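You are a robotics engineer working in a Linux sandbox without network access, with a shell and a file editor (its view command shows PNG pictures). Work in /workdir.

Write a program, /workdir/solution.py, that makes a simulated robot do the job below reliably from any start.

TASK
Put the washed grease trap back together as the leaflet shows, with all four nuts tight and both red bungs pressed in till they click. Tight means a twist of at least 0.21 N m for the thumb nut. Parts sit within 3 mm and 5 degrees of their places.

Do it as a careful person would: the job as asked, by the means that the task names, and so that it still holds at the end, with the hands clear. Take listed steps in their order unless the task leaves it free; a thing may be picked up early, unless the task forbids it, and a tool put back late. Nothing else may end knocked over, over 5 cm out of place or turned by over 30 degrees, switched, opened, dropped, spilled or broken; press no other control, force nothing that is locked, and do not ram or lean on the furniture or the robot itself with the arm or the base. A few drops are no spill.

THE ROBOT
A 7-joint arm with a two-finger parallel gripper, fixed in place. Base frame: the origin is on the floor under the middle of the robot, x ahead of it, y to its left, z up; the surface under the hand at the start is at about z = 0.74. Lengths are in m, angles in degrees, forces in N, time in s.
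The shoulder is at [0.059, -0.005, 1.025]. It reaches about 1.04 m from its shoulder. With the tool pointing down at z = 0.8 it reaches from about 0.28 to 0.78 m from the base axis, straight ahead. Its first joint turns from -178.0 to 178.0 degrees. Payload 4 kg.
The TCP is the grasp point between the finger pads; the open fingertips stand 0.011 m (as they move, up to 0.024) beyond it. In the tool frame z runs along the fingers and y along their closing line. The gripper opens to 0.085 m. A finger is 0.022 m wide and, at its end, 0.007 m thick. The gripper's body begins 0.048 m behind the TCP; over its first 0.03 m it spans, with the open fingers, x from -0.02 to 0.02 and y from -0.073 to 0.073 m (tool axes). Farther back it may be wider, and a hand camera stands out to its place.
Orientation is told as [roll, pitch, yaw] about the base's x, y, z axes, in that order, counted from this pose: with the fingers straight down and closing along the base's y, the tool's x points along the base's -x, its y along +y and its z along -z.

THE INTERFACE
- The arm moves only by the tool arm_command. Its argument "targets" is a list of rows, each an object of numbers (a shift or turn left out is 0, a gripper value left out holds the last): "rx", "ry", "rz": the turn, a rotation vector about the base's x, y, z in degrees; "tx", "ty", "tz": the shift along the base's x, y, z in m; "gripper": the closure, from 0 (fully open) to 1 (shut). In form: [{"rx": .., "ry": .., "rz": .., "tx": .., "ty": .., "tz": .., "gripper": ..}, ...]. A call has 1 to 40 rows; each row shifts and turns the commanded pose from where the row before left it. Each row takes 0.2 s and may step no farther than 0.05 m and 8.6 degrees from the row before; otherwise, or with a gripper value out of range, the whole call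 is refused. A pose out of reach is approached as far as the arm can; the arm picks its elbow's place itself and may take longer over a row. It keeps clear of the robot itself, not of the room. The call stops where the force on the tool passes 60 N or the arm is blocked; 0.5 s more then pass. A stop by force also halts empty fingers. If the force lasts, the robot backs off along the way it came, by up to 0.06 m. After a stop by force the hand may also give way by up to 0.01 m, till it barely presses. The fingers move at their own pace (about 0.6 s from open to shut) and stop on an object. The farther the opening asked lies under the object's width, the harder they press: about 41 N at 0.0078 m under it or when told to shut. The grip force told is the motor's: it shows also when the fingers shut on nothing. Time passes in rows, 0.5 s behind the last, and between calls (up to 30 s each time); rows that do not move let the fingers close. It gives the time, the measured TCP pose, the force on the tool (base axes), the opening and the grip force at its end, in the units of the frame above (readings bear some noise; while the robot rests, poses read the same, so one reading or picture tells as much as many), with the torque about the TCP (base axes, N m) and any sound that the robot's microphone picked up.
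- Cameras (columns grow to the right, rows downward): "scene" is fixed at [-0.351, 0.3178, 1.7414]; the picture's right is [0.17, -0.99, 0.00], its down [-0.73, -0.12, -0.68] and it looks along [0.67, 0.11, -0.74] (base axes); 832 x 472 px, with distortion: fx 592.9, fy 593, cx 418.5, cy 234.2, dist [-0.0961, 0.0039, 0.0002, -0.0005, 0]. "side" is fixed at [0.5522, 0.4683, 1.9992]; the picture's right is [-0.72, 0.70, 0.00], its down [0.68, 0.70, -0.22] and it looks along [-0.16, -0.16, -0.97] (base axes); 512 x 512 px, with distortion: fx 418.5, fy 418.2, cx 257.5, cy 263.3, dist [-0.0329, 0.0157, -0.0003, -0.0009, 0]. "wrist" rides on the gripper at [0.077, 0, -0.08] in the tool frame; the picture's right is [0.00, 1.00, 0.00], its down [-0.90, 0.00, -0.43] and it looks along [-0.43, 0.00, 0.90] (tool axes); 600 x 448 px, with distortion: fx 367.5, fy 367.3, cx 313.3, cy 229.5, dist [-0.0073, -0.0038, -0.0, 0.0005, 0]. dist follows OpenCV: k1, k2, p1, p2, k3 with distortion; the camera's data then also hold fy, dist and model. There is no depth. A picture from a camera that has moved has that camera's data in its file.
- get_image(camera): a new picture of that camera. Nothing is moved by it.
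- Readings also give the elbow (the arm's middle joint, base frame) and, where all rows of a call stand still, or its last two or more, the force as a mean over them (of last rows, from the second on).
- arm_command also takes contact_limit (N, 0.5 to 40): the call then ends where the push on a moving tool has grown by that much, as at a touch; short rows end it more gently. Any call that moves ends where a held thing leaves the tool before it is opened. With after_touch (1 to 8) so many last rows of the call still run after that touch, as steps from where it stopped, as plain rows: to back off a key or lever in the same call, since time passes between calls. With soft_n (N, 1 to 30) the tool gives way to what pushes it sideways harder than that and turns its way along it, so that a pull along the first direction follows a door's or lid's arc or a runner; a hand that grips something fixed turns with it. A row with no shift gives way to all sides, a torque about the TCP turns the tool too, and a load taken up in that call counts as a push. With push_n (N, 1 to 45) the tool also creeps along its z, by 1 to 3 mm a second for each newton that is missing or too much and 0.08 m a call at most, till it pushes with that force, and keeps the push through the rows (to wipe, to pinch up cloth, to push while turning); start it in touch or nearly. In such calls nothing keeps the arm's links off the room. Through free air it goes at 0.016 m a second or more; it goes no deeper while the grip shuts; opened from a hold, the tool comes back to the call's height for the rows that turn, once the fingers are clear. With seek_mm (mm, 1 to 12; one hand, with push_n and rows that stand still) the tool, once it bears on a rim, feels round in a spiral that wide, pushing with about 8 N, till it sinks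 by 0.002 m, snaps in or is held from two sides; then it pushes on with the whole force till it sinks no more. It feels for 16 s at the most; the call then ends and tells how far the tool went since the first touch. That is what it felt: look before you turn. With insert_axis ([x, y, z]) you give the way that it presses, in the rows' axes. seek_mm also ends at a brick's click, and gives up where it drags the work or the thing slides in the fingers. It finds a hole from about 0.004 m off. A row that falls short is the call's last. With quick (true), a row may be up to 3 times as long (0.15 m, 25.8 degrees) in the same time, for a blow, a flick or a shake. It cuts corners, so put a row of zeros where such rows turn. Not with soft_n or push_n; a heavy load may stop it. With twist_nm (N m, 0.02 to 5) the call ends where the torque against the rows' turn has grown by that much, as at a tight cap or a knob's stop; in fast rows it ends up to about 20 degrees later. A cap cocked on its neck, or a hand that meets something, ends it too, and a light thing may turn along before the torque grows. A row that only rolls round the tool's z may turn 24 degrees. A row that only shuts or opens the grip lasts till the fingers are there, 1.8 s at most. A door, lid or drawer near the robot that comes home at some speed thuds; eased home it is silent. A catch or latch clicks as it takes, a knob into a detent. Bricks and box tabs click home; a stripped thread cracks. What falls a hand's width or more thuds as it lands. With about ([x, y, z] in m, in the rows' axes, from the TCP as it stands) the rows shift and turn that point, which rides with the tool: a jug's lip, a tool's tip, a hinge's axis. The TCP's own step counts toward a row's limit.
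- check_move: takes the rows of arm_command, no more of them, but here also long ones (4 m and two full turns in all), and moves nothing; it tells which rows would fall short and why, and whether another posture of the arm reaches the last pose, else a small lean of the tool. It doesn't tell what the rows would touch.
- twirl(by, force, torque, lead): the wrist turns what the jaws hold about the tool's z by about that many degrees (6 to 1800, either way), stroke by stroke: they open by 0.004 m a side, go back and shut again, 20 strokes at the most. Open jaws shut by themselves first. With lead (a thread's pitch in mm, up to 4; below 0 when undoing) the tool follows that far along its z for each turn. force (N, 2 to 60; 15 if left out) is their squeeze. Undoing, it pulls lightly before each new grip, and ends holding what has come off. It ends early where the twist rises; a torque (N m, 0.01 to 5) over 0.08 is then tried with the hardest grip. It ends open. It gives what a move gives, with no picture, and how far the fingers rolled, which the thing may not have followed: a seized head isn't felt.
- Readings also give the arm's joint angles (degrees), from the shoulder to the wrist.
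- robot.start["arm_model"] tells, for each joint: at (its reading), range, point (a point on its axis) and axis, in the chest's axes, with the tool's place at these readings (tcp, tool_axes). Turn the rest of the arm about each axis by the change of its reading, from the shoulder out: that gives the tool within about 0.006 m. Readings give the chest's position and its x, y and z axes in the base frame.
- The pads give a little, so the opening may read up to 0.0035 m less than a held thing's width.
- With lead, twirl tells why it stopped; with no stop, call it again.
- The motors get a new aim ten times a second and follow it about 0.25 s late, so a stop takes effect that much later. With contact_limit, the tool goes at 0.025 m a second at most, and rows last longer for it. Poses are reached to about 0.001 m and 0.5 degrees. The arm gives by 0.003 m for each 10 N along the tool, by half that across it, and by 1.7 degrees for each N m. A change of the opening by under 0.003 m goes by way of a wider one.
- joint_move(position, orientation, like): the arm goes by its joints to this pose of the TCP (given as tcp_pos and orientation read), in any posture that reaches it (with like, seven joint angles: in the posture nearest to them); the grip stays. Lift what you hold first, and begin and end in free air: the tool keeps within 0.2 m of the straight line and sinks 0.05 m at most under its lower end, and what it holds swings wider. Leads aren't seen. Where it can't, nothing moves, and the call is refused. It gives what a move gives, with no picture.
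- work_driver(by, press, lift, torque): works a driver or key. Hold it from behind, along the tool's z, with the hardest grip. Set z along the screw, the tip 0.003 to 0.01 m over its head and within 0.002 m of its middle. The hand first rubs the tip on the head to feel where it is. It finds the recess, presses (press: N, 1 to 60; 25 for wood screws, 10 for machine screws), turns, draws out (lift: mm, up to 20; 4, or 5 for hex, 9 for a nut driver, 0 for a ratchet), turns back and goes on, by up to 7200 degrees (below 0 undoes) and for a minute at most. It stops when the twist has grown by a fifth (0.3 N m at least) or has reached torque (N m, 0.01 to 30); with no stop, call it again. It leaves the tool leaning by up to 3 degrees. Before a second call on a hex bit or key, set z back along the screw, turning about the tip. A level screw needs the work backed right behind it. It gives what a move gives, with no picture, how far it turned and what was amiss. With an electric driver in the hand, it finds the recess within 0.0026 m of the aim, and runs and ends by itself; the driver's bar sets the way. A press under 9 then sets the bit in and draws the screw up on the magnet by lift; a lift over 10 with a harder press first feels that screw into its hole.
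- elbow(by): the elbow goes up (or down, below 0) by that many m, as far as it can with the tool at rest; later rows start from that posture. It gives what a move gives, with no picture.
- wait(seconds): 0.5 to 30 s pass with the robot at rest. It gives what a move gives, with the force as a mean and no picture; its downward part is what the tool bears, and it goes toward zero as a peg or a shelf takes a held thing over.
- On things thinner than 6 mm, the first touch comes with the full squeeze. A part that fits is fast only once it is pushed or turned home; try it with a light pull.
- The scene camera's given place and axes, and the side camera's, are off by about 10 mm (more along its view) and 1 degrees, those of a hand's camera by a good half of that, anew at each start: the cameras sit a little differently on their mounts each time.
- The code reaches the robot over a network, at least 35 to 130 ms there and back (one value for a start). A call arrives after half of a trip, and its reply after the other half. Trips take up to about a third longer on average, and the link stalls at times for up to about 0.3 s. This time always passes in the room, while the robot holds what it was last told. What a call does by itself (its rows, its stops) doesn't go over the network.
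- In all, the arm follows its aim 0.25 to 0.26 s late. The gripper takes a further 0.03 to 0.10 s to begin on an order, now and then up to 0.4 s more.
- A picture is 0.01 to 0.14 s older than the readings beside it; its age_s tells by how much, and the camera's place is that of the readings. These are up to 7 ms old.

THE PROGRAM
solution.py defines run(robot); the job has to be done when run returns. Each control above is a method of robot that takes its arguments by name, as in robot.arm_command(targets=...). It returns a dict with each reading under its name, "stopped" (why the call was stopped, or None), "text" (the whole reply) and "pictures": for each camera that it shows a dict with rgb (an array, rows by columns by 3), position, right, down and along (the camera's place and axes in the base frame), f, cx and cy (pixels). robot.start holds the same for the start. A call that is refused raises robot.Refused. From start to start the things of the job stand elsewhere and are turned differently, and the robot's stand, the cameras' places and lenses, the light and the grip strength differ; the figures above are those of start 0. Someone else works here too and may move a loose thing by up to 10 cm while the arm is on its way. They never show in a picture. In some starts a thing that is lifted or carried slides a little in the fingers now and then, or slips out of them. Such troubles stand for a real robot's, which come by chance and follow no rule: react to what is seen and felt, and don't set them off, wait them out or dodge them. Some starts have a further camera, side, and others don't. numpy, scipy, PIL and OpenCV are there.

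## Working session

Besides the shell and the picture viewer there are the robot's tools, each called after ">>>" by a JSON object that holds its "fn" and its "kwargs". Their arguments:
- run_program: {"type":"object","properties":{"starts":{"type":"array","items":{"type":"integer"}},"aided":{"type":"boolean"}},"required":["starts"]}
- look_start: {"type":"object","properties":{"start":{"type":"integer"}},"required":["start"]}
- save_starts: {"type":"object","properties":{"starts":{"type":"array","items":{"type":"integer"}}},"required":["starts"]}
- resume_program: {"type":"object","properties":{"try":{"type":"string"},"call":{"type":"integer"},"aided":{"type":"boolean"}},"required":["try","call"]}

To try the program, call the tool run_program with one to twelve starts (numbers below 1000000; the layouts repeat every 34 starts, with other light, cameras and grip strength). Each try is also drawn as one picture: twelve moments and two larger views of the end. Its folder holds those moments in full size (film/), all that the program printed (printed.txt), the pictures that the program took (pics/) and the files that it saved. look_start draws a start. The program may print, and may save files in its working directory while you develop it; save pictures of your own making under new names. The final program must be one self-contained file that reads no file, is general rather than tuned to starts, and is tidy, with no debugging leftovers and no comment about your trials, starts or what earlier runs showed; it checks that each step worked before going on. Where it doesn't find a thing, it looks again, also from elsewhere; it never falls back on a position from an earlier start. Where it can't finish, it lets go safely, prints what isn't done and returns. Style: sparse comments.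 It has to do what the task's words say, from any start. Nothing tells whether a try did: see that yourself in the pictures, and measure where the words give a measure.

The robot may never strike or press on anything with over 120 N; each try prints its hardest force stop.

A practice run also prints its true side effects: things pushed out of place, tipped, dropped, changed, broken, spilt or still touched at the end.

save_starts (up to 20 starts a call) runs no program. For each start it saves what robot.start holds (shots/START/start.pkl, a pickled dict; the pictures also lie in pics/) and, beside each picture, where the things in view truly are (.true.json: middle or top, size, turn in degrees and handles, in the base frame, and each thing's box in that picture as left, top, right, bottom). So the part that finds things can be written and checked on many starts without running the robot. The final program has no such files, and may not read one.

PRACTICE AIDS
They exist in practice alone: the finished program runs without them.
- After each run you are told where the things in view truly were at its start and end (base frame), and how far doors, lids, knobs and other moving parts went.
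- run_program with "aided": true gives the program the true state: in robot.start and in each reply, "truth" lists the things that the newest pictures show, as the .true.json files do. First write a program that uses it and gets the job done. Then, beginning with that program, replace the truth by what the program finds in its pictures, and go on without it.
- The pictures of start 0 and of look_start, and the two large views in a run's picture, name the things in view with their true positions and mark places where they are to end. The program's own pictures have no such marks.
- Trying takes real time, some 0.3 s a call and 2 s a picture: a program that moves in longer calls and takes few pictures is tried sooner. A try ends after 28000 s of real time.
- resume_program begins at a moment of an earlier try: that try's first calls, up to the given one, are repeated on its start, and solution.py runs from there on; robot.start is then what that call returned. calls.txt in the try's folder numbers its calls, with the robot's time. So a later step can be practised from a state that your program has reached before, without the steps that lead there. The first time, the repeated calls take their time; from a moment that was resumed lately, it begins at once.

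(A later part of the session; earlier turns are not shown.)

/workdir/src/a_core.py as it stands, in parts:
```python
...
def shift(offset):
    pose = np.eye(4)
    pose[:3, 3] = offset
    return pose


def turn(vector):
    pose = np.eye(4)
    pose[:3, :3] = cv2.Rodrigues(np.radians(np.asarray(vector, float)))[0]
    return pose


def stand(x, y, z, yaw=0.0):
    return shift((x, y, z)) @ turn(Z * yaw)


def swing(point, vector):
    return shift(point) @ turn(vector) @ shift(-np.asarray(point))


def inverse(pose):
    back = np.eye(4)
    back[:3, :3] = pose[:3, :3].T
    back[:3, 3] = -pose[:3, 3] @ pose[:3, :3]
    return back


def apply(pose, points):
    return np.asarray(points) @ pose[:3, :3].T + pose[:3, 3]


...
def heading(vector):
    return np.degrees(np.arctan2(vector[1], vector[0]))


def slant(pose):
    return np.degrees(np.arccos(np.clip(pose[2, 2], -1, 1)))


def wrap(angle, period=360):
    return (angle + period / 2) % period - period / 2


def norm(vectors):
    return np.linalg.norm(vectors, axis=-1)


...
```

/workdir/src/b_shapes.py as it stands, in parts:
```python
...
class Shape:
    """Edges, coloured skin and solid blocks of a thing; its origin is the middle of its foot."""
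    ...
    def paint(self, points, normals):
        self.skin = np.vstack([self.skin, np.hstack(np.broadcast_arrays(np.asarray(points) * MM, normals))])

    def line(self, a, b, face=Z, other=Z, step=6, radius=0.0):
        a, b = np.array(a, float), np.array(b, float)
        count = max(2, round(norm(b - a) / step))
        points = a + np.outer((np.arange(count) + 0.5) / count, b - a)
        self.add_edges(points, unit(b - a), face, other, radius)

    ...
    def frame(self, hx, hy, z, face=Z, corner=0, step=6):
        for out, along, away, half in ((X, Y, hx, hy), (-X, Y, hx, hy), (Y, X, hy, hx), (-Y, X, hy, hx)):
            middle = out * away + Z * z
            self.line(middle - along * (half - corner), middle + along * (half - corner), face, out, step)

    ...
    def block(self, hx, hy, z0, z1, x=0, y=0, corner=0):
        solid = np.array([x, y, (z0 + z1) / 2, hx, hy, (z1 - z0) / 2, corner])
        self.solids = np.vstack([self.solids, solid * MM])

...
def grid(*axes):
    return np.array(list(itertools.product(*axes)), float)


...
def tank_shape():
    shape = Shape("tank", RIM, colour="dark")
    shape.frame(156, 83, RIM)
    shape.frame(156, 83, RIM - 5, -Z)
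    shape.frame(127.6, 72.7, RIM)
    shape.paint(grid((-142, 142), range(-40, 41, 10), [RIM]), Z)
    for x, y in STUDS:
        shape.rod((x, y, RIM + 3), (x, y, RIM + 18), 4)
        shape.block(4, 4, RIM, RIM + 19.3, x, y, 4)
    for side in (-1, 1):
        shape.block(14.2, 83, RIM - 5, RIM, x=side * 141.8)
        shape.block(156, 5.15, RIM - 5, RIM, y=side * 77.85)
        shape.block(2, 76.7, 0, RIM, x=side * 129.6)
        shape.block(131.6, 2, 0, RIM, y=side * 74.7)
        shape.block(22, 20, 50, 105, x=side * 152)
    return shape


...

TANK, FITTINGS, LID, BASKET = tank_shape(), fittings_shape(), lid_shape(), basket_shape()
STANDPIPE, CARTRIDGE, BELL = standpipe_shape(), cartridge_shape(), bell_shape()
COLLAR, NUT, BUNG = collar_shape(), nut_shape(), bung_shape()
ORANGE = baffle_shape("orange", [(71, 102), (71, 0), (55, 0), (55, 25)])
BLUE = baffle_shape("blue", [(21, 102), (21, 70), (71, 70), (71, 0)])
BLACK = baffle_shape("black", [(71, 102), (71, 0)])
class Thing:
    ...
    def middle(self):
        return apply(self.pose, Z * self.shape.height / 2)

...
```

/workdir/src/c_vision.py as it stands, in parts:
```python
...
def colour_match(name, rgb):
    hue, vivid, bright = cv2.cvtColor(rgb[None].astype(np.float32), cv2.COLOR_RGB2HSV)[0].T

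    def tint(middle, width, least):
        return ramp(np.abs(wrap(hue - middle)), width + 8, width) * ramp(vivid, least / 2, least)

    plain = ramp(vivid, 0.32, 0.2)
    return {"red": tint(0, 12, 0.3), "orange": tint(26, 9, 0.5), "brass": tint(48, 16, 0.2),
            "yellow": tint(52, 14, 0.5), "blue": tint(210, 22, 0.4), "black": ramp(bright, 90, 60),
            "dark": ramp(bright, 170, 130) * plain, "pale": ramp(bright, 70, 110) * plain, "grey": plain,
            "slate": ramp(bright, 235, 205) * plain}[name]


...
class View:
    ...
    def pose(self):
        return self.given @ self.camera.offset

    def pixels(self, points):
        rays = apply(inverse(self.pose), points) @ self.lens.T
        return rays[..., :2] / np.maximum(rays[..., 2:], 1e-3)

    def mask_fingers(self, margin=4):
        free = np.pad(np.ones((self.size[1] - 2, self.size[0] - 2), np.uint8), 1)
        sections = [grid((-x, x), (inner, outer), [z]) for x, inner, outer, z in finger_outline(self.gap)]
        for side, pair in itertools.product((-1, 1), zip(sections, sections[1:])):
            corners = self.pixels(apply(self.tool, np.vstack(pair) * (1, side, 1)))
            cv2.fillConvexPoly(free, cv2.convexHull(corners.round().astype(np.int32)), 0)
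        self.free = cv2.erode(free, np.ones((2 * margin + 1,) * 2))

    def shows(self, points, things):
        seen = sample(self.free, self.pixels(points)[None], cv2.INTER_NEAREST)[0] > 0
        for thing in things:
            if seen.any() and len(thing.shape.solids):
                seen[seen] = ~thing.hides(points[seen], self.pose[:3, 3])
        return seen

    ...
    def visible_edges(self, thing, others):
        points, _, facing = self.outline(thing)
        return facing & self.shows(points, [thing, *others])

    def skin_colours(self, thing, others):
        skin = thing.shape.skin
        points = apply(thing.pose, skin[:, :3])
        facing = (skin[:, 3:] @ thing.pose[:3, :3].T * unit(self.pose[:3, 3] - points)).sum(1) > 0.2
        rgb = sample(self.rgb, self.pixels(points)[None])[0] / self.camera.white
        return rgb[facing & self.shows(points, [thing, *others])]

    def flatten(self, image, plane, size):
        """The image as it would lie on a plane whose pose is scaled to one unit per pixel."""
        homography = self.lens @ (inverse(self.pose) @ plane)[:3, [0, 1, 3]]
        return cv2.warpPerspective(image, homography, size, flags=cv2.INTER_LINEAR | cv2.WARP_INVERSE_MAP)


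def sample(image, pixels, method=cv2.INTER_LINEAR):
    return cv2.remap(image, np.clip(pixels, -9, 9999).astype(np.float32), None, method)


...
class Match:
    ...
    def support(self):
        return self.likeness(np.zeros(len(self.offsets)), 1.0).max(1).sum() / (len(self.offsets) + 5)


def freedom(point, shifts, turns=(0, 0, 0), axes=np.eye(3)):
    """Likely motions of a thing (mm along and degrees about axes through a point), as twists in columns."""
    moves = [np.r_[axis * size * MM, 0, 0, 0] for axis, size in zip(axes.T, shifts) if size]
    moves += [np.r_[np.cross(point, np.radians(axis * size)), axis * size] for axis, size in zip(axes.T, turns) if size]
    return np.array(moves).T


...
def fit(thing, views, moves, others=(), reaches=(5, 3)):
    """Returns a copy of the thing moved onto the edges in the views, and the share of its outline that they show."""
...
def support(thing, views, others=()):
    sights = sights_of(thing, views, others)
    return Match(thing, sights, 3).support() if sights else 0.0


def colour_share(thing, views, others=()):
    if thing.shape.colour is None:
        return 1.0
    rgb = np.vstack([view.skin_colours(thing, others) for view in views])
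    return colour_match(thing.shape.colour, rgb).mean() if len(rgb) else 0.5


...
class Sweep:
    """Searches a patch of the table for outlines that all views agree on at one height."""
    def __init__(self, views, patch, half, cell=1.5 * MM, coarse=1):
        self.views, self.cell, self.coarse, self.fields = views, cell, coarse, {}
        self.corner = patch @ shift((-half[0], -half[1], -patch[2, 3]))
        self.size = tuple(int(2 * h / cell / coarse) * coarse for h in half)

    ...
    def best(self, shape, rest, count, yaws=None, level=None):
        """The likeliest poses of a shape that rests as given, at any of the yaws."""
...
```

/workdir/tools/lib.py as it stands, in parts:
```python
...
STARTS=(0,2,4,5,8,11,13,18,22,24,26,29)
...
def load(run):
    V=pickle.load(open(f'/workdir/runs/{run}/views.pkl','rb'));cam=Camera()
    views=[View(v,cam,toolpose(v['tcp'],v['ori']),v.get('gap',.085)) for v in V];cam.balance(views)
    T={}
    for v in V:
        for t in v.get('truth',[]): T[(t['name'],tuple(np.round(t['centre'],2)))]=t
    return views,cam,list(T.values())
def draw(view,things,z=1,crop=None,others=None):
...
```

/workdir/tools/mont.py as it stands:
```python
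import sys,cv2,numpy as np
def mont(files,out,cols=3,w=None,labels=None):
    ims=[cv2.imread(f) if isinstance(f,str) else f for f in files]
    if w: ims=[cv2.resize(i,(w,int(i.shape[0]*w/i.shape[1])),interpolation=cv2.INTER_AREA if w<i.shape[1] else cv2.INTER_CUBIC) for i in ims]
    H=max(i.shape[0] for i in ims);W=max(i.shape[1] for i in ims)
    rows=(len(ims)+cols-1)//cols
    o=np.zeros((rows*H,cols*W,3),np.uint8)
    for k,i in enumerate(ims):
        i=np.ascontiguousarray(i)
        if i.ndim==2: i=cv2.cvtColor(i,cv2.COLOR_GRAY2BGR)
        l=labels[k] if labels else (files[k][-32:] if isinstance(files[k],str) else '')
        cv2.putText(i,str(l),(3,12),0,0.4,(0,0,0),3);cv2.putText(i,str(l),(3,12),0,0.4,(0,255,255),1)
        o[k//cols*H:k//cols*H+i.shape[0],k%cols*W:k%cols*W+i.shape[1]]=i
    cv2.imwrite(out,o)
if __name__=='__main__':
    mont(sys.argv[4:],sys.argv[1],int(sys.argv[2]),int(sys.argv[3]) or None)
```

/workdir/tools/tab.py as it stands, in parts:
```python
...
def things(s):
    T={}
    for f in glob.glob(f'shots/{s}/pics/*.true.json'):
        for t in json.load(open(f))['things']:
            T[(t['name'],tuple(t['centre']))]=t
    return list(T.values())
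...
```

View /workdir/v/a.png

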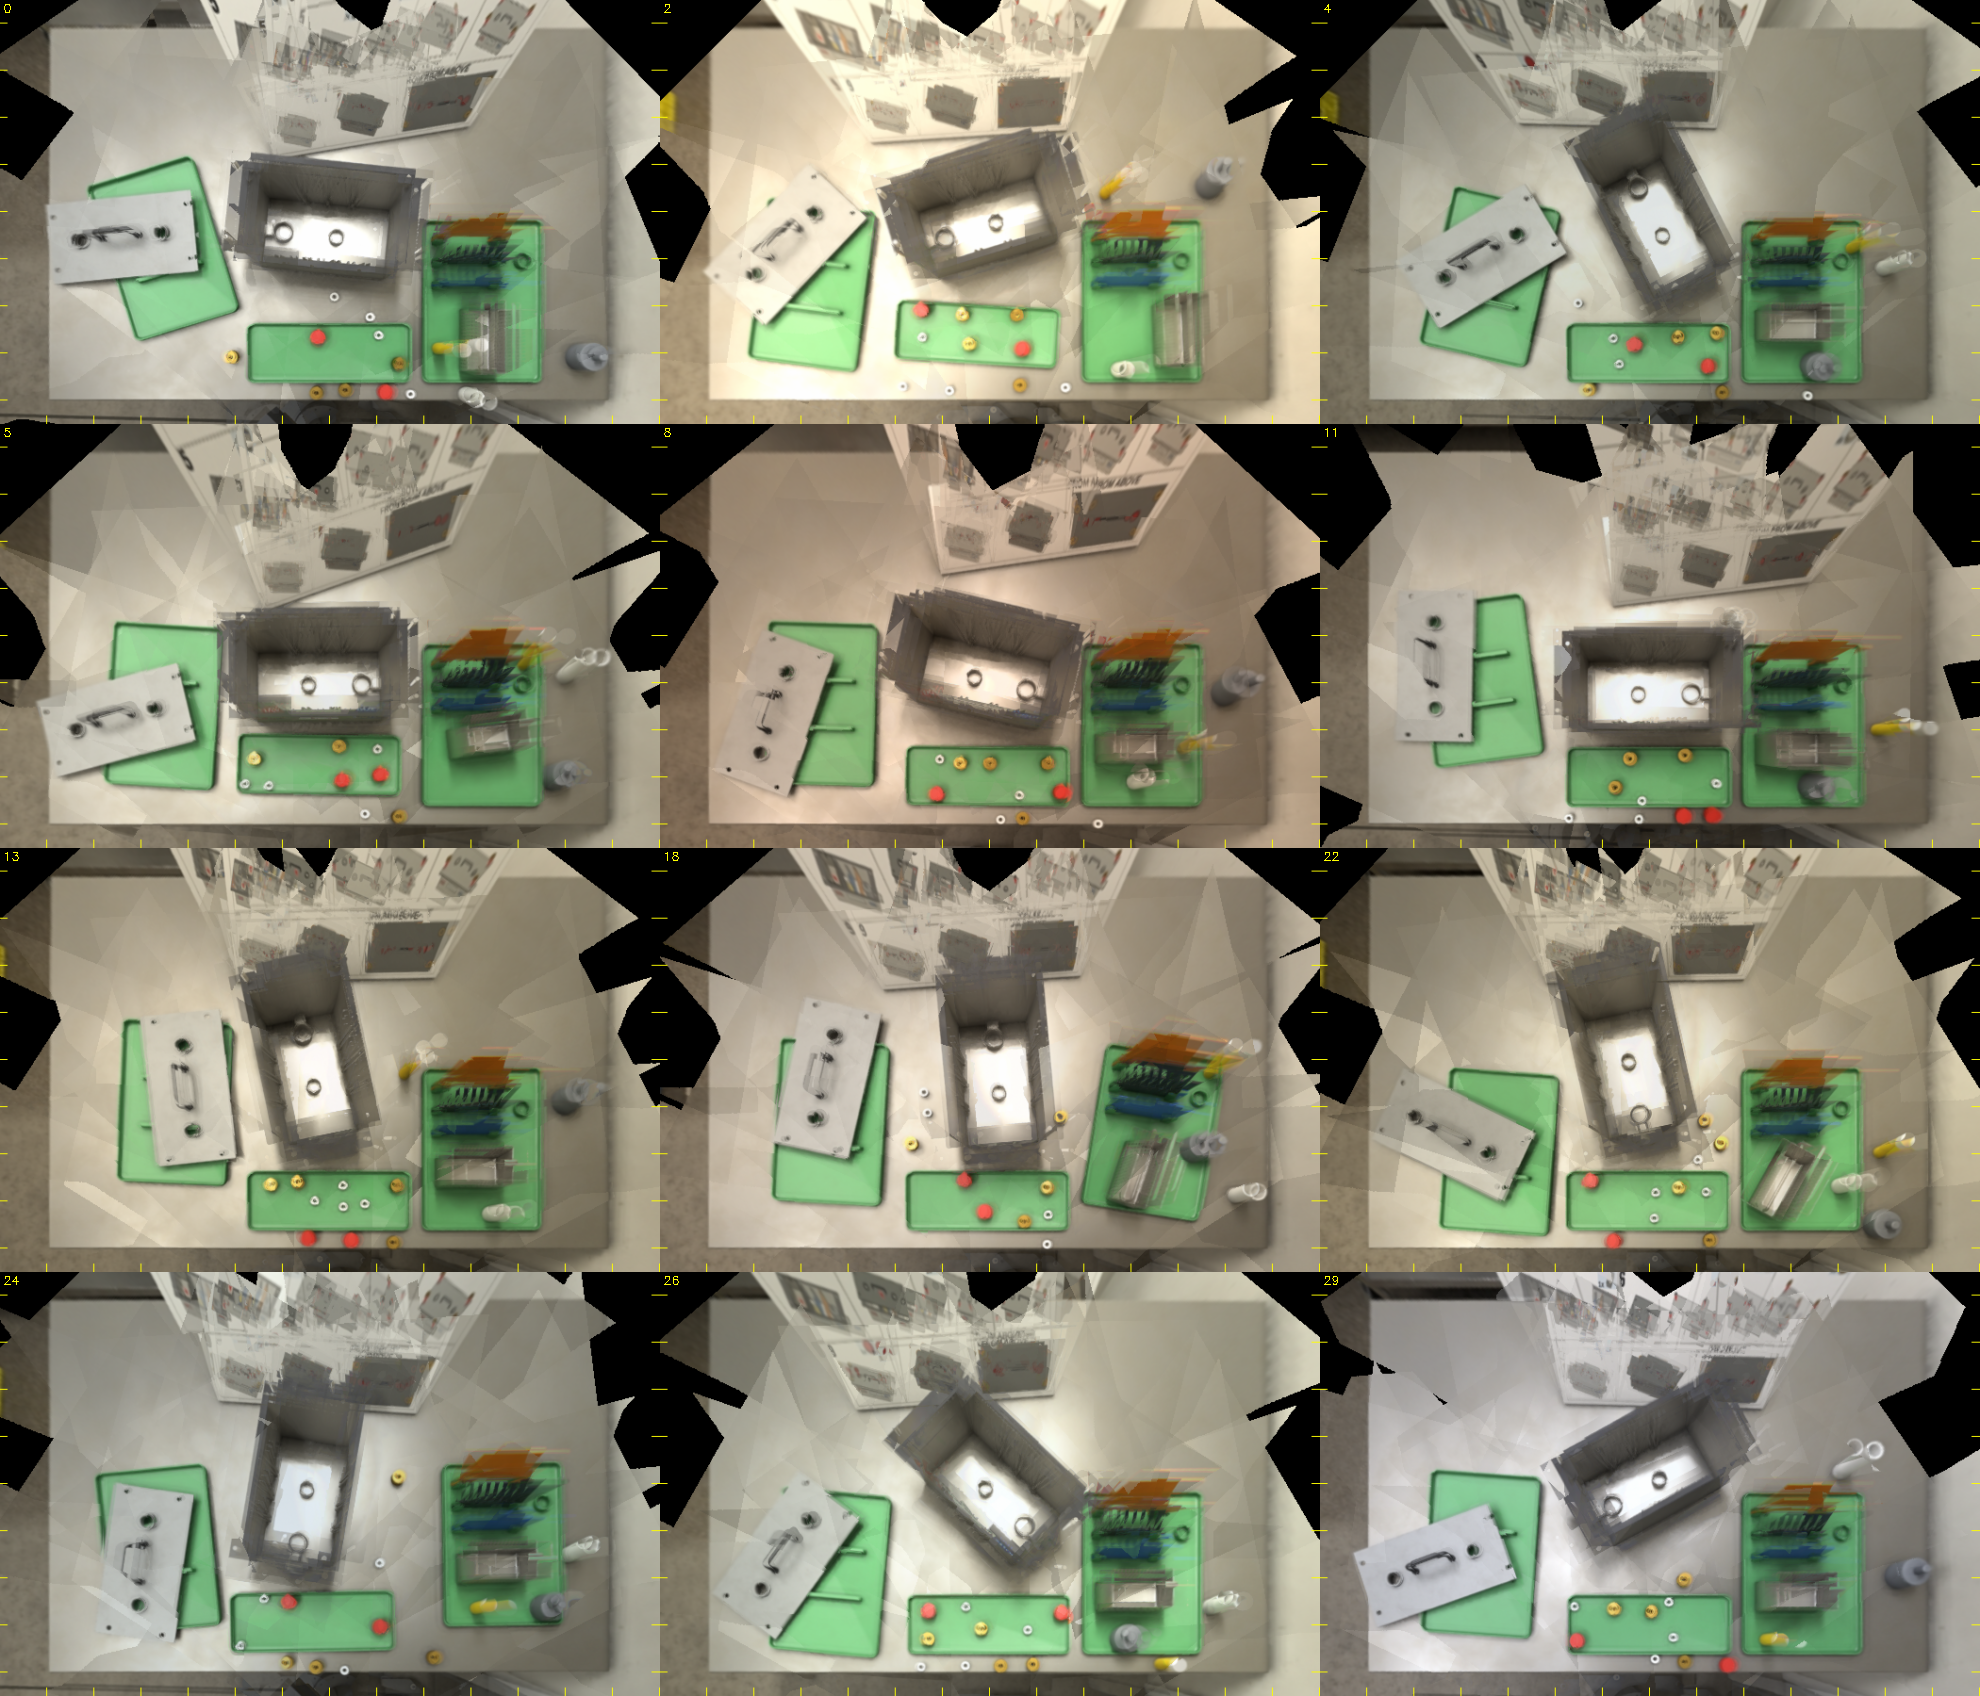

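```bash
cd /workdir; rm v/a.png; sed -i "s/v.get('truth',\[\])/v.get('truth') or []/" tools/lib.py; python3 /tmp/t2.py
```

```text
orange 0.5245807092246232 [ 0.594 -0.306  0.745] [0.593, -0.306, 0.795] 0.3813858378024797
blue 0.34108577071224044 [ 0.498 -0.3    0.745] [0.498, -0.3, 0.795] 0.04875805379546579
black 0.5843376259587725 [ 0.545 -0.303  0.745] [0.545, -0.303, 0.795] 0.4004577505913027
0 [(np.float64(0.32039389929288326), (160, 17.5, 98)), (np.float64(0.29525892601536613), (160, 15, 98)), (np.float64(0.2837061536784374), (155, 17.5, 92))]
1 [(np.float64(0.24580209819586896), (155, 20, 26)), (np.float64(0.24286787045913857), (155, 17.5, 92)), (np.float64(0.24205713204590454), (155, 20, 32))]
```

View /workdir/v/a.png

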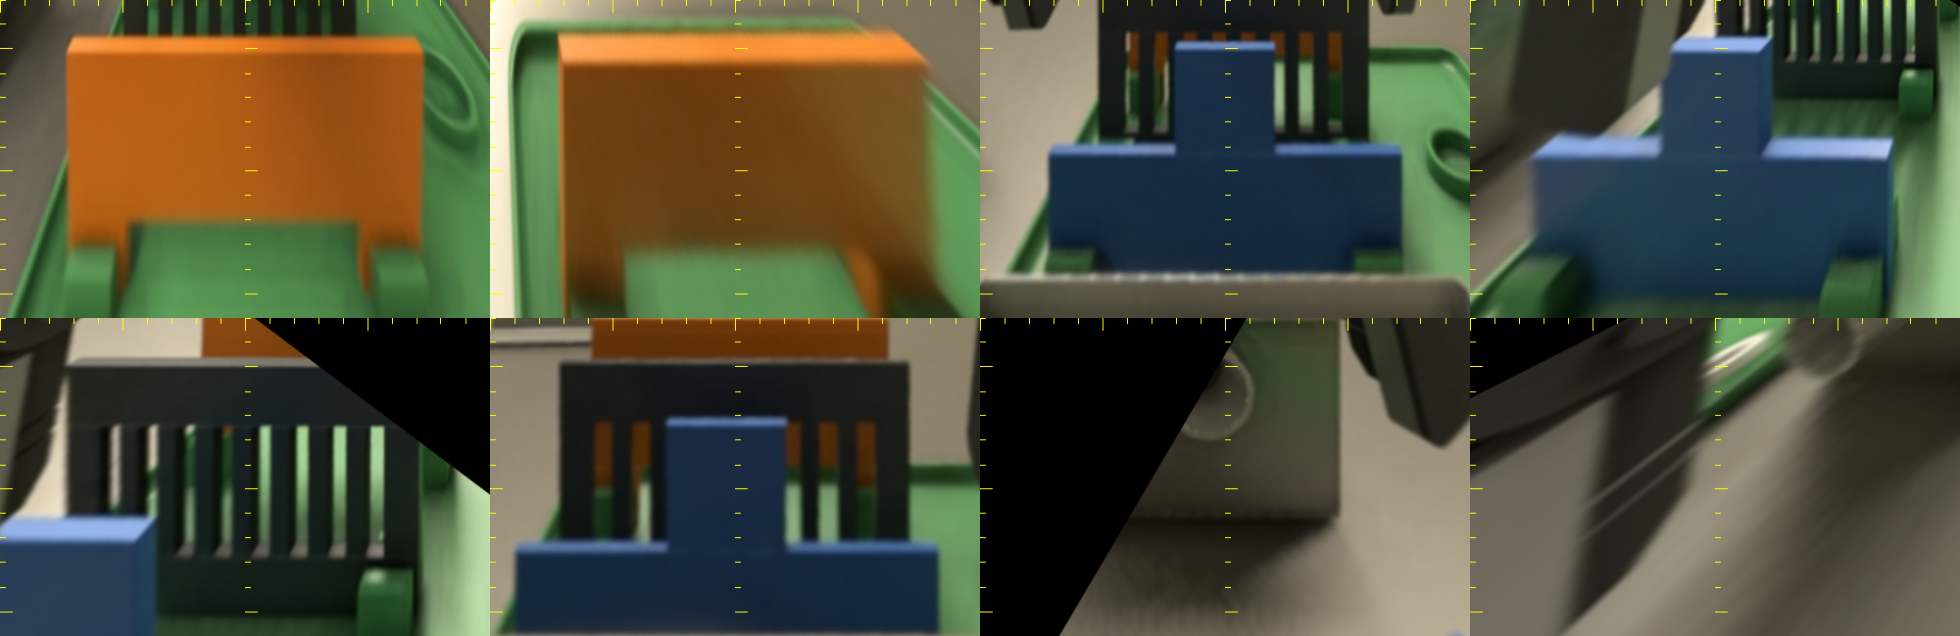

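```bash
cd /workdir; rm v/a.png; python3 - <<'E'
import re
p='src/b_shapes.py';t=open(p).read()
t=t.replace("(55, 0), (55, 25)","(47, 0), (47, 32)").replace("[(21, 102), (21, 70), (71, 70), (71, 0)]","[(20, 102), (20, 58.5), (71, 58.5), (71, 0)]")
t=t.replace("        shape.block(22, 20, 50, 105, x=side * 152)\n","    shape.block(15, 18, 78, 112, x=-146)\n    shape.block(15, 20, 8, 50, x=146)\n")
open(p,'w').write(t)
E
cat > /tmp/t2.py <<'E'
import sys;sys.path.insert(0,'/workdir/tools')
from lib import *
C=pickle.load(open('v/cal.pkl','rb'));BE=pickle.load(open('v/bench.pkl','rb'))
def tray(hx,hy,z,f=Z):
    s=Shape('t',z);s.frame(hx,hy,z,f,corner=15,step=10);return s
for s in (8,26,2):
    views,cam,T=load(f'011_start{s}');cam.offset=C[s][0];tank=Thing(TANK,C[s][1])
    for v in views:
        v.mask_fingers()
    sw=Sweep(views,BE[s]@shift(X*.3),(.35,.65),2*MM,2)
    for hx,hy,ys in ((171,61,(-.2,.2)),(171,126,(-.5,-.2)),(171,114,(.2,.5))):
        c=[p for p in sw.best(tray(hx,hy,10),shift(Z*TABLE),8) if ys[0]<apply(inverse(BE[s]),p[:3,3])[1]<ys[1]][0]
        # outer green boundary: far side (top edge) and near side
        rows=[];rhs=[]
        for v in views:
            g=((v.rgb[...,1]-.5*(v.rgb[...,0]+v.rgb[...,2]))).astype(np.float32);eye=apply(inverse(c),v.pose[:3,3])
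            for ax,sg in itertools.product((0,1),(-1,1)):
                h=(hx,hy)[ax]*MM;l=(hx,hy)[1-ax]*MM-.02
                for t in np.linspace(-l,l,12):
                    d=h+np.arange(-.006,.02,.0002);P=np.zeros((len(d),3));P[:,ax]=sg*d;P[:,1-ax]=t;W=apply(c,P)
                    if not v.shows(W[[0,-1]],[tank]).all(): continue
                    p=sample(g,v.pixels(W)[None])[0];p=p-p[-10:].mean()
                    if p[0]<25: continue
                    i=np.nonzero(p>.35*p[0])[0][-1];k=(d[i]-sg*eye[ax])/eye[2]
                    rows.append([ax==0,ax==1,sg*(ax==0),sg*(ax==1),sg*t*(1 if ax else -1),max(k,0),min(k,0)]);rhs.append(d[i])
        A=np.array(rows,float);b=np.array(rhs);w=np.ones(len(b))
        for _ in range(20):
            x=np.linalg.lstsq(A*w[:,None],b*w,rcond=None)[0];w=1/np.sqrt(1+((A@x-b)/.0005)**2)
        print(s,x*1000,np.median(abs(A@x-b))*1000,apply(inverse(BE[s]),c[:3,3]))
views,cam,T=load('005_start1');cam.offset=C[1][0]
def board(w,h):
    s=Shape('b');s.frame(h/2,w/2,0,step=10);return s
b=Thing(board(450,300),stand(.895,-.075,.875,0)@turn(Y*-62))
for v in views: v.mask_fingers()
for yaw in (-10,0,10):
  b0=Thing(b.shape,swing(b.place,Z*yaw)@b.pose);r,q=fit(b0,views[:11],freedom(b.place,(20,20,20),(0,5,5)),reaches=(40,30,20,12,8,5));print(q,r.place,slant(r.pose),heading(-r.pose[:,2]))
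  if yaw==-10 or q>bq: bq,bb=q,r
L=[]
for v in views[:4]:
    plane=bb.pose@shift((.2,.275,0))@np.array([[0,-.001,0,0],[-.001,0,0,0],[0,0,1,0],[0,0,0,1]])
    im=v.flatten(v.rgb,plane,(550,400))[...,::-1].astype(np.uint8).copy();cv2.rectangle(im,(50,50),(500,350),(255,0,255));L.append(im)
mont(L,'v/a.png',2,None)
E
python3 /tmp/t2.py
```

```text
8 [170.656  63.071   3.108  -3.38   -4.504  14.341   6.701] 0.22154044979823956 [0.098 0.002 0.   ]
8 [170.943 125.701   1.357   1.925  -2.509  13.99    5.756] 0.3047105006343531 [ 0.206 -0.322  0.   ]
8 [170.89   57.4    -2.119  57.4     4.775  13.879   5.046] 0.2912682807400535 [0.25  0.354 0.   ]
26 [170.411  62.832  -0.286  -1.7    -1.102  15.314   6.723] 0.24518791195090803 [0.098 0.002 0.   ]
26 [171.368 125.671   4.673   1.073  -0.27   13.897   5.789] 0.2143610305375132 [ 0.202 -0.322  0.   ]
26 [170.751 115.837  -2.612  -1.763   1.478  13.94    5.878] 0.17263191321337246 [ 0.206  0.334 -0.   ]
2 [170.832  63.341   0.149  -1.47    8.844  13.828   8.514] 0.26029252508089074 [0.138 0.026 0.   ]
2 [171.527 125.888   2.504   1.421  -0.839  12.866   5.301] 0.3494247300634412 [ 0.206 -0.322  0.   ]
2 [170.038 114.866   1.583  -2.166  -1.42   15.691   6.322] 0.2612505014963351 [ 0.242  0.37  -0.   ]
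0.35109752290788865 [ 0.905 -0.062  0.874] 62.25890495371416 -4.718029224108513
0.5395100247293876 [ 0.896 -0.073  0.876] 60.46865844131472 -2.453103259001618
0.31903287110440715 [ 0.903 -0.071  0.873] 63.304977935645645 1.5101312552083999
```

View /workdir/v/a.png

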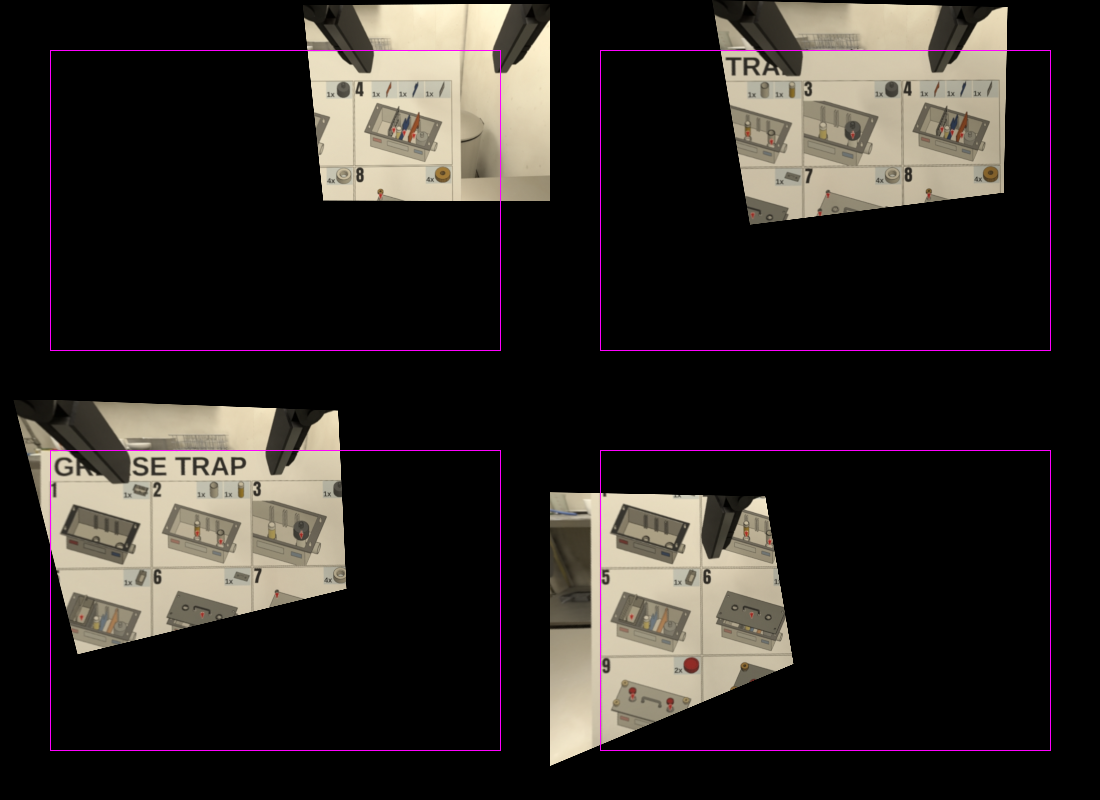

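```bash
cd /workdir; rm v/a.png; python3 - <<'E'
p='src/b_shapes.py';t=open(p).read()
t=t.replace('''TANK, FITTINGS, LID''','''def tray_shape(hy):
    shape = Shape("tray", 13.5, colour="green")
    shape.frame(170.5, hy, 13.5, corner=15, step=12)
    shape.paint(grid(range(-150, 151, 30), (12 - hy, hy - 12), [4]), Z)
    shape.block(170.5, hy, 0, 4)
    for side in (-1, 1):
        shape.block(3, hy, 0, 14, x=side * 167.5)
        shape.block(170.5, 3, 0, 14, y=side * (hy - 3))
    return shape


def bench_shape():
    """The table, from the middle of its front edge, with the wall at its right."""
    shape = Shape("bench", 0, 360)
    shape.line((0, -600, 0), (0, 600, 0), step=15)
    for y in (-600, 600):
        shape.line((0, y, 0), (450, y, 0), step=15)
    shape.block(400, 600, -40, 0, x=400)
    shape.block(1000, 100, -700, 1500, x=400, y=-700)
    return shape


def leaflet_shapes():
    foot, board = Shape("leaflet foot", 4), Shape("leaflet")
    foot.line((0, -210, 4), (0, 210, 4))
    for x in (0, 8, 96, 184):
        board.line((x, -200, 0), (x, 200, 0), step=12)
    for y in (-210, -201, -100, 0, 100, 201, 210):
        board.line((96 if y == -100 else 8, y, 0), (270, y, 0), step=12)
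    board.block(152, 212, -4, 0, x=150)
    return foot, board


BENCH, (LEAFLET_FOOT, LEAFLET) = bench_shape(), leaflet_shapes()
TRAYS = [tray_shape(hy) for hy in (125.5, 115, 62.8)]
TANK, FITTINGS, LID''')
open(p,'w').write(t)
p='src/c_vision.py';t=open(p).read()
t=t.replace("patch @ shift((-half[0], -half[1], -patch[2, 3]))","patch @ shift((-half[0], -half[1], 0))")
t=t.replace('''"slate": ramp''','''"green": tint(125, 35, 0.2), "slate": ramp''')
t=t.rstrip()+'''

    def find(self, shape, rests, others, count=1, yaws=None):
        """Up to count things of a shape, each with the trust it earns, the best first."""
        found = []
        for rest in rests:
            for pose in self.best(shape, rest, 5 + 2 * count, yaws):
                thing = Thing(shape, pose)
                if colour_share(thing, self.views, others) > 0.25:
                    thing, _ = fit(thing, self.views, leeway(thing), others)
                    found.append((thing, trust(thing, self.views, others)))
        kept = []
        for thing, score in sorted(found, key=lambda pair: -pair[1]):
            if all(norm(thing.middle - other.middle) > 0.016 for other, _ in kept):
                kept.append((thing, score))
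        return kept[:count]


def leeway(thing, size=1.0):
    rock = {LID: (2, 2), ORANGE: (0.5, 2), BLUE: (0.5, 2), BLACK: (0.5, 2), BASKET: (1, 1)}.get(thing.shape, (0, 0))
    return size * freedom(thing.place, (3, 3, 2), (*rock, 2 * bool(thing.shape.period)), thing.pose[:3, :3])


def trust(thing, views, others=()):
    return support(thing, views, others) * (0.4 + 0.6 * colour_share(thing, views, others))


'''
open(p,'w').write(t)
E
cat > /tmp/t2.py <<'E'
import sys;sys.path.insert(0,'/workdir/tools')
from lib import *
C=pickle.load(open('v/cal.pkl','rb'));BE=pickle.load(open('v/bench.pkl','rb'))
L=[];W={}
for s in [int(a) for a in sys.argv[1:]] or STARTS:
    views,cam,T=load(f'011_start{s}');cam.offset=C[s][0];tank=Thing(TANK,C[s][1]);t0=time.time()
    for v in views: v.mask_fingers()
    bench=BE[s];things=[tank];o=f'{s}: '
    back=Sweep(views,bench@shift(X*.6),(.2,.5),2*MM,2);r=[]
    for foot in back.best(LEAFLET_FOOT,np.eye(4),4,np.arange(-30,30,1)):
        r+=Sweep(views,foot@shift(Z*.003)@turn(Y*-61),(.3,.4),2*MM,2).find(LEAFLET,[np.eye(4)],things,1,[0])
    l,q=max(r,key=lambda x:x[1]);o+='leaf %s %s %.0f|'%(np.round([x[1] for x in r],2),apply(inverse(bench),l.place),heading(l.pose[:,0])-heading(bench[:,0]));things.append(l)
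    co=Sweep(views,bench@shift(X*.3),(.36,.66),2*MM,2);fi=Sweep(views,bench@shift(X*.3),(.34,.62))
    for sh,sw,fl,n in [(LID,co,(16,),1),(BASKET,co,(4,),1),(ORANGE,co,(4,),1),(BLUE,co,(4,),1),(BLACK,co,(4,),1)]+[(t,co,(0,),1) for t in TRAYS]+[(x,fi,(0,4),n) for x,n in((BELL,1),(CARTRIDGE,1),(STANDPIPE,1),(BUNG,2),(NUT,4),(COLLAR,4))]:
        r=sw.find(sh,[shift(Z*f*MM) for f in fl],things,n+1);things+=[x[0] for x in r[:n]]
        tr=[t for t in T if sh.name.split()[0] in t['name']]
        e=[min((np.r_[x.middle[:2]-t['centre'][:2],x.middle[2]-t['centre'][2]]*1000 for x,_ in r[:n]),key=norm) for t in tr] if r else []
        o+=' %s %d/%d'%(sh.name[:4],100*r[n-1][1] if len(r)>=n else 0,100*r[n][1] if len(r)>n else 0)+(' %.1f'%max(map(norm,e)) if e else '')
    print(o,'t%.0f'%(time.time()-t0));W[s]=[(t.shape.name,TRAYS.index(t.shape) if t.shape in TRAYS else 0,t.pose) for t in things]
    L.append(draw(views[1 if s not in (0,5,29) else 5],things))
mont(L,'v/a.png',4,490);pickle.dump(W,open('v/worlds.pkl','wb'))
E
python3 /tmp/t2.py
```

```text
0: leaf [0.67 0.57 0.35 0.36] [ 0.544 -0.09   0.005] 10| lid 64/19 2.2 bask 83/19 3.1 oran 81/61 0.6 blue 77/0 1.6 blac 79/61 0.6 tray 81/74 tray 79/68 tray 78/69 bell 76/43 1.4 cart 82/30 1.0 stan 90/39 0.8 bung 80/58 nut 69/58 1.9 coll 86/37 1.8 t9
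2: leaf [0.68 0.17 0.18 0.26] [0.56  0.043 0.005] 3| lid 72/16 1.0 bask 78/55 2.1 oran 66/62 0.7 blue 76/47 0.9 blac 71/62 0.2 tray 72/64 tray 76/76 tray 68/64 bell 69/49 0.9 cart 74/31 1.7 stan 75/23 2.9 bung 66/51 nut 58/49 110.7 coll 60/24 1.9 t10
4: leaf [0.79 0.33 0.31 0.76] [0.581 0.069 0.006] -1| lid 83/20 1.5 bask 84/32 0.3 oran 80/30 1.9 blue 77/42 2.6 blac 76/33 2.1 tray 76/64 tray 72/60 tray 72/47 bell 75/24 1.7 cart 79/24 1.0 stan 81/39 1.5 bung 72/50 nut 68/64 1.7 coll 77/36 1.7 t9
5: leaf [0.64 0.38 0.37 0.38] [ 0.523 -0.061  0.002] 20| lid 65/21 2.8 bask 79/30 0.8 oran 70/58 1.1 blue 76/44 1.7 blac 73/58 0.6 tray 76/72 tray 86/56 tray 79/58 bell 61/38 0.6 cart 74/33 1.5 stan 68/32 0.5 bung 73/0 nut 65/51 254.3 coll 82/36 1.0 t9
8: leaf [0.77 0.36 0.34 0.46] [ 0.559 -0.106  0.006] 8| lid 80/27 1.1 bask 77/25 1.7 oran 74/62 1.7 blue 77/48 2.6 blac 74/62 1.7 tray 84/77 tray 87/59 tray 75/73 bell 70/32 2.5 cart 80/39 1.5 stan 88/32 1.2 bung 77/14 nut 64/60 1.5 coll 83/38 1.3 t9
11: leaf [0.74 0.25 0.25 0.54] [ 0.488 -0.131  0.006] 7| lid 78/23 0.7 bask 83/30 2.1 oran 76/58 1.4 blue 73/0 1.9 blac 71/58 1.4 tray 82/78 tray 85/57 tray 80/70 bell 69/41 1.0 cart 77/34 0.6 stan 74/49 0.8 bung 66/51 nut 47/0 245.6 coll 77/36 1.8 t9
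13: leaf [0.73 0.76 0.33 0.67] [ 0.57  -0.013  0.004] 2| lid 84/31 1.0 bask 81/38 0.5 oran 76/20 1.0 blue 80/47 1.4 blac 75/34 1.1 tray 80/69 tray 72/48 tray 82/74 bell 72/28 0.8 cart 83/32 1.3 stan 89/41 0.7 bung 78/50 nut 58/0 1.7 coll 85/43 1.3 t9
18: leaf [0.34 0.8  0.32] [0.563 0.016 0.006] 4| lid 83/21 1.0 bask 80/38 1.1 oran 71/0 1.9 blue 78/42 2.0 blac 76/22 1.8 tray 76/43 tray 75/67 tray 78/70 bell 68/27 0.6 cart 74/32 2.1 stan 84/28 2.8 bung 72/31 nut 59/51 152.6 coll 75/35 1.4 t9
22: leaf [0.76 0.81 0.34 0.26] [0.566 0.01  0.005] 1| lid 50/24 11.2 bask 83/44 1.6 oran 76/40 1.2 blue 81/49 2.0 blac 77/41 1.4 tray 80/70 tray 74/60 tray 76/71 bell 66/31 2.4 cart 84/22 1.4 stan 86/59 0.6 bung 77/45 nut 62/58 1.7 coll 82/31 1.3 t9
24: leaf [0.34 0.32 0.34 0.34] [0.415 0.468 0.003] 6| lid 85/31 1.9 bask 81/55 1.0 oran 69/40 0.8 blue 78/48 1.8 blac 72/40 1.3 tray 74/50 tray 83/70 tray 82/70 bell 67/22 0.5 cart 84/0 0.6 stan 85/39 1.4 bung 74/45 nut 67/66 2.1 coll 78/54 2.1 t9
26: leaf [0.74 0.27 0.28 0.26] [0.572 0.073 0.005] 5| lid 77/16 0.6 bask 79/32 1.5 oran 68/35 1.6 blue 75/43 2.8 blac 71/38 1.8 tray 77/74 tray 85/48 tray 74/73 bell 72/21 1.6 cart 79/25 3.3 stan 77/28 0.8 bung 71/19 nut 64/47 1.6 coll 79/33 1.7 t9
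29: leaf [0.25 0.27 0.27 0.28] [0.42  0.432 0.003] -3| lid 85/18 1.1 bask 79/44 1.6 oran 79/45 1.5 blue 78/41 2.8 blac 73/45 1.8 tray 83/71 tray 75/70 tray 73/70 bell 67/24 1.0 cart 86/0 1.3 stan 78/30 1.3 bung 76/0 nut 76/34 2.1 coll 84/34 2.0 t8
```

```bash
cd /workdir; cat >> tools/lib.py <<'E'
ALL={s.name:s for s in (TANK,LID,BASKET,ORANGE,BLUE,BLACK,BELL,CARTRIDGE,STANDPIPE,BUNG,NUT,COLLAR,LEAFLET,BENCH)}
def shape_of(t):
    return next(s for n,s in ALL.items() if n.split()[0] in t['name'].split())
def true_thing(t):
    sh=shape_of(t);return Thing(sh,stand(*t['centre'][:2],t['foot_top_z'][0] if not t['tilt'] else t['centre'][2]-sh.height/2,t['yaw']))
E
cat > /tmp/t3.py <<'E'
import sys;sys.path.insert(0,'/workdir/tools')
from lib import *
C=pickle.load(open('v/cal.pkl','rb'));L=[];N=[];E={};H={}
for s in STARTS:
    views,cam,T=load(f'011_start{s}');cam.offset=C[s][0]
    for v in views: v.mask_fingers()
    TT=[true_thing(t) for t in T]
    if s in (2,5,11,18): print(s,[(t['centre'],t['tilt']) for t in T if 'nut' in t['name']])
    for t in TT:
        o=[x for x in TT if x is not t];f,q=fit(t,views,leeway(t),o);E.setdefault(t.shape.name,[]).append(np.r_[(f.middle-t.middle)*1000,q,colour_share(f,views,o)])
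        rgb=np.vstack([v.skin_colours(f,o) for v in views]);h=cv2.cvtColor(rgb[None].astype(np.float32),cv2.COLOR_RGB2HSV)[0];h[:,0]=wrap(h[:,0]-100)+100;H.setdefault(t.shape.name,[]).append(h)
        if t.shape is NUT and s in (2,11):
            k=[v for v in views if v.visible_edges(f,o).sum()>30][:4]
            L+=[draw(v,[f],crop=200,others=o) for v in k];N+=['%.2f'%support(f,[v],o) for v in k]
for k,e in E.items():
    e=np.array(e);p=np.percentile(np.vstack(H[k]),(10,50,90),axis=0).T
    print(k[:6],e.mean(0).round(2),e.std(0)[:3].round(2),e.min(0)[3:].round(2),p[0].round(),p[1].round(2),p[2].round())
mont(L,'v/a.png',8,200,N)
E
python3 /tmp/t3.py
```

```text
2 [([0.297, 0.36, 0.751], 0), ([0.331, 0.414, 0.751], 0), ([0.41, 0.335, 0.751], 0)]
5 [([0.302, 0.455, 0.751], 0), ([0.444, 0.35, 0.751], 0), ([0.643, 0.508, 0.747], 0)]Traceback (most recent call last):
  File "/tmp/t3.py", line 11, in <module>
    rgb=np.vstack([v.skin_colours(f,o) for v in views]);h=cv2.cvtColor(rgb[None].astype(np.float32),cv2.COLOR_RGB2HSV)[0];h[:,0]=wrap(h[:,0]-100)+100;H.setdefault(t.shape.name,[]).append(h)
                                                          ~~~~~~~~~~~~^^^^^^^^^^^^^^^^^^^^^^^^^^^^^^^^^^^^^^^^^^^^^^^^
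cv2.error: OpenCV(4.12.0) /io/opencv/modules/imgproc/src/color.cpp:199: error: (-215:Assertion failed) !_src.empty() in function 'cvtColor'
```

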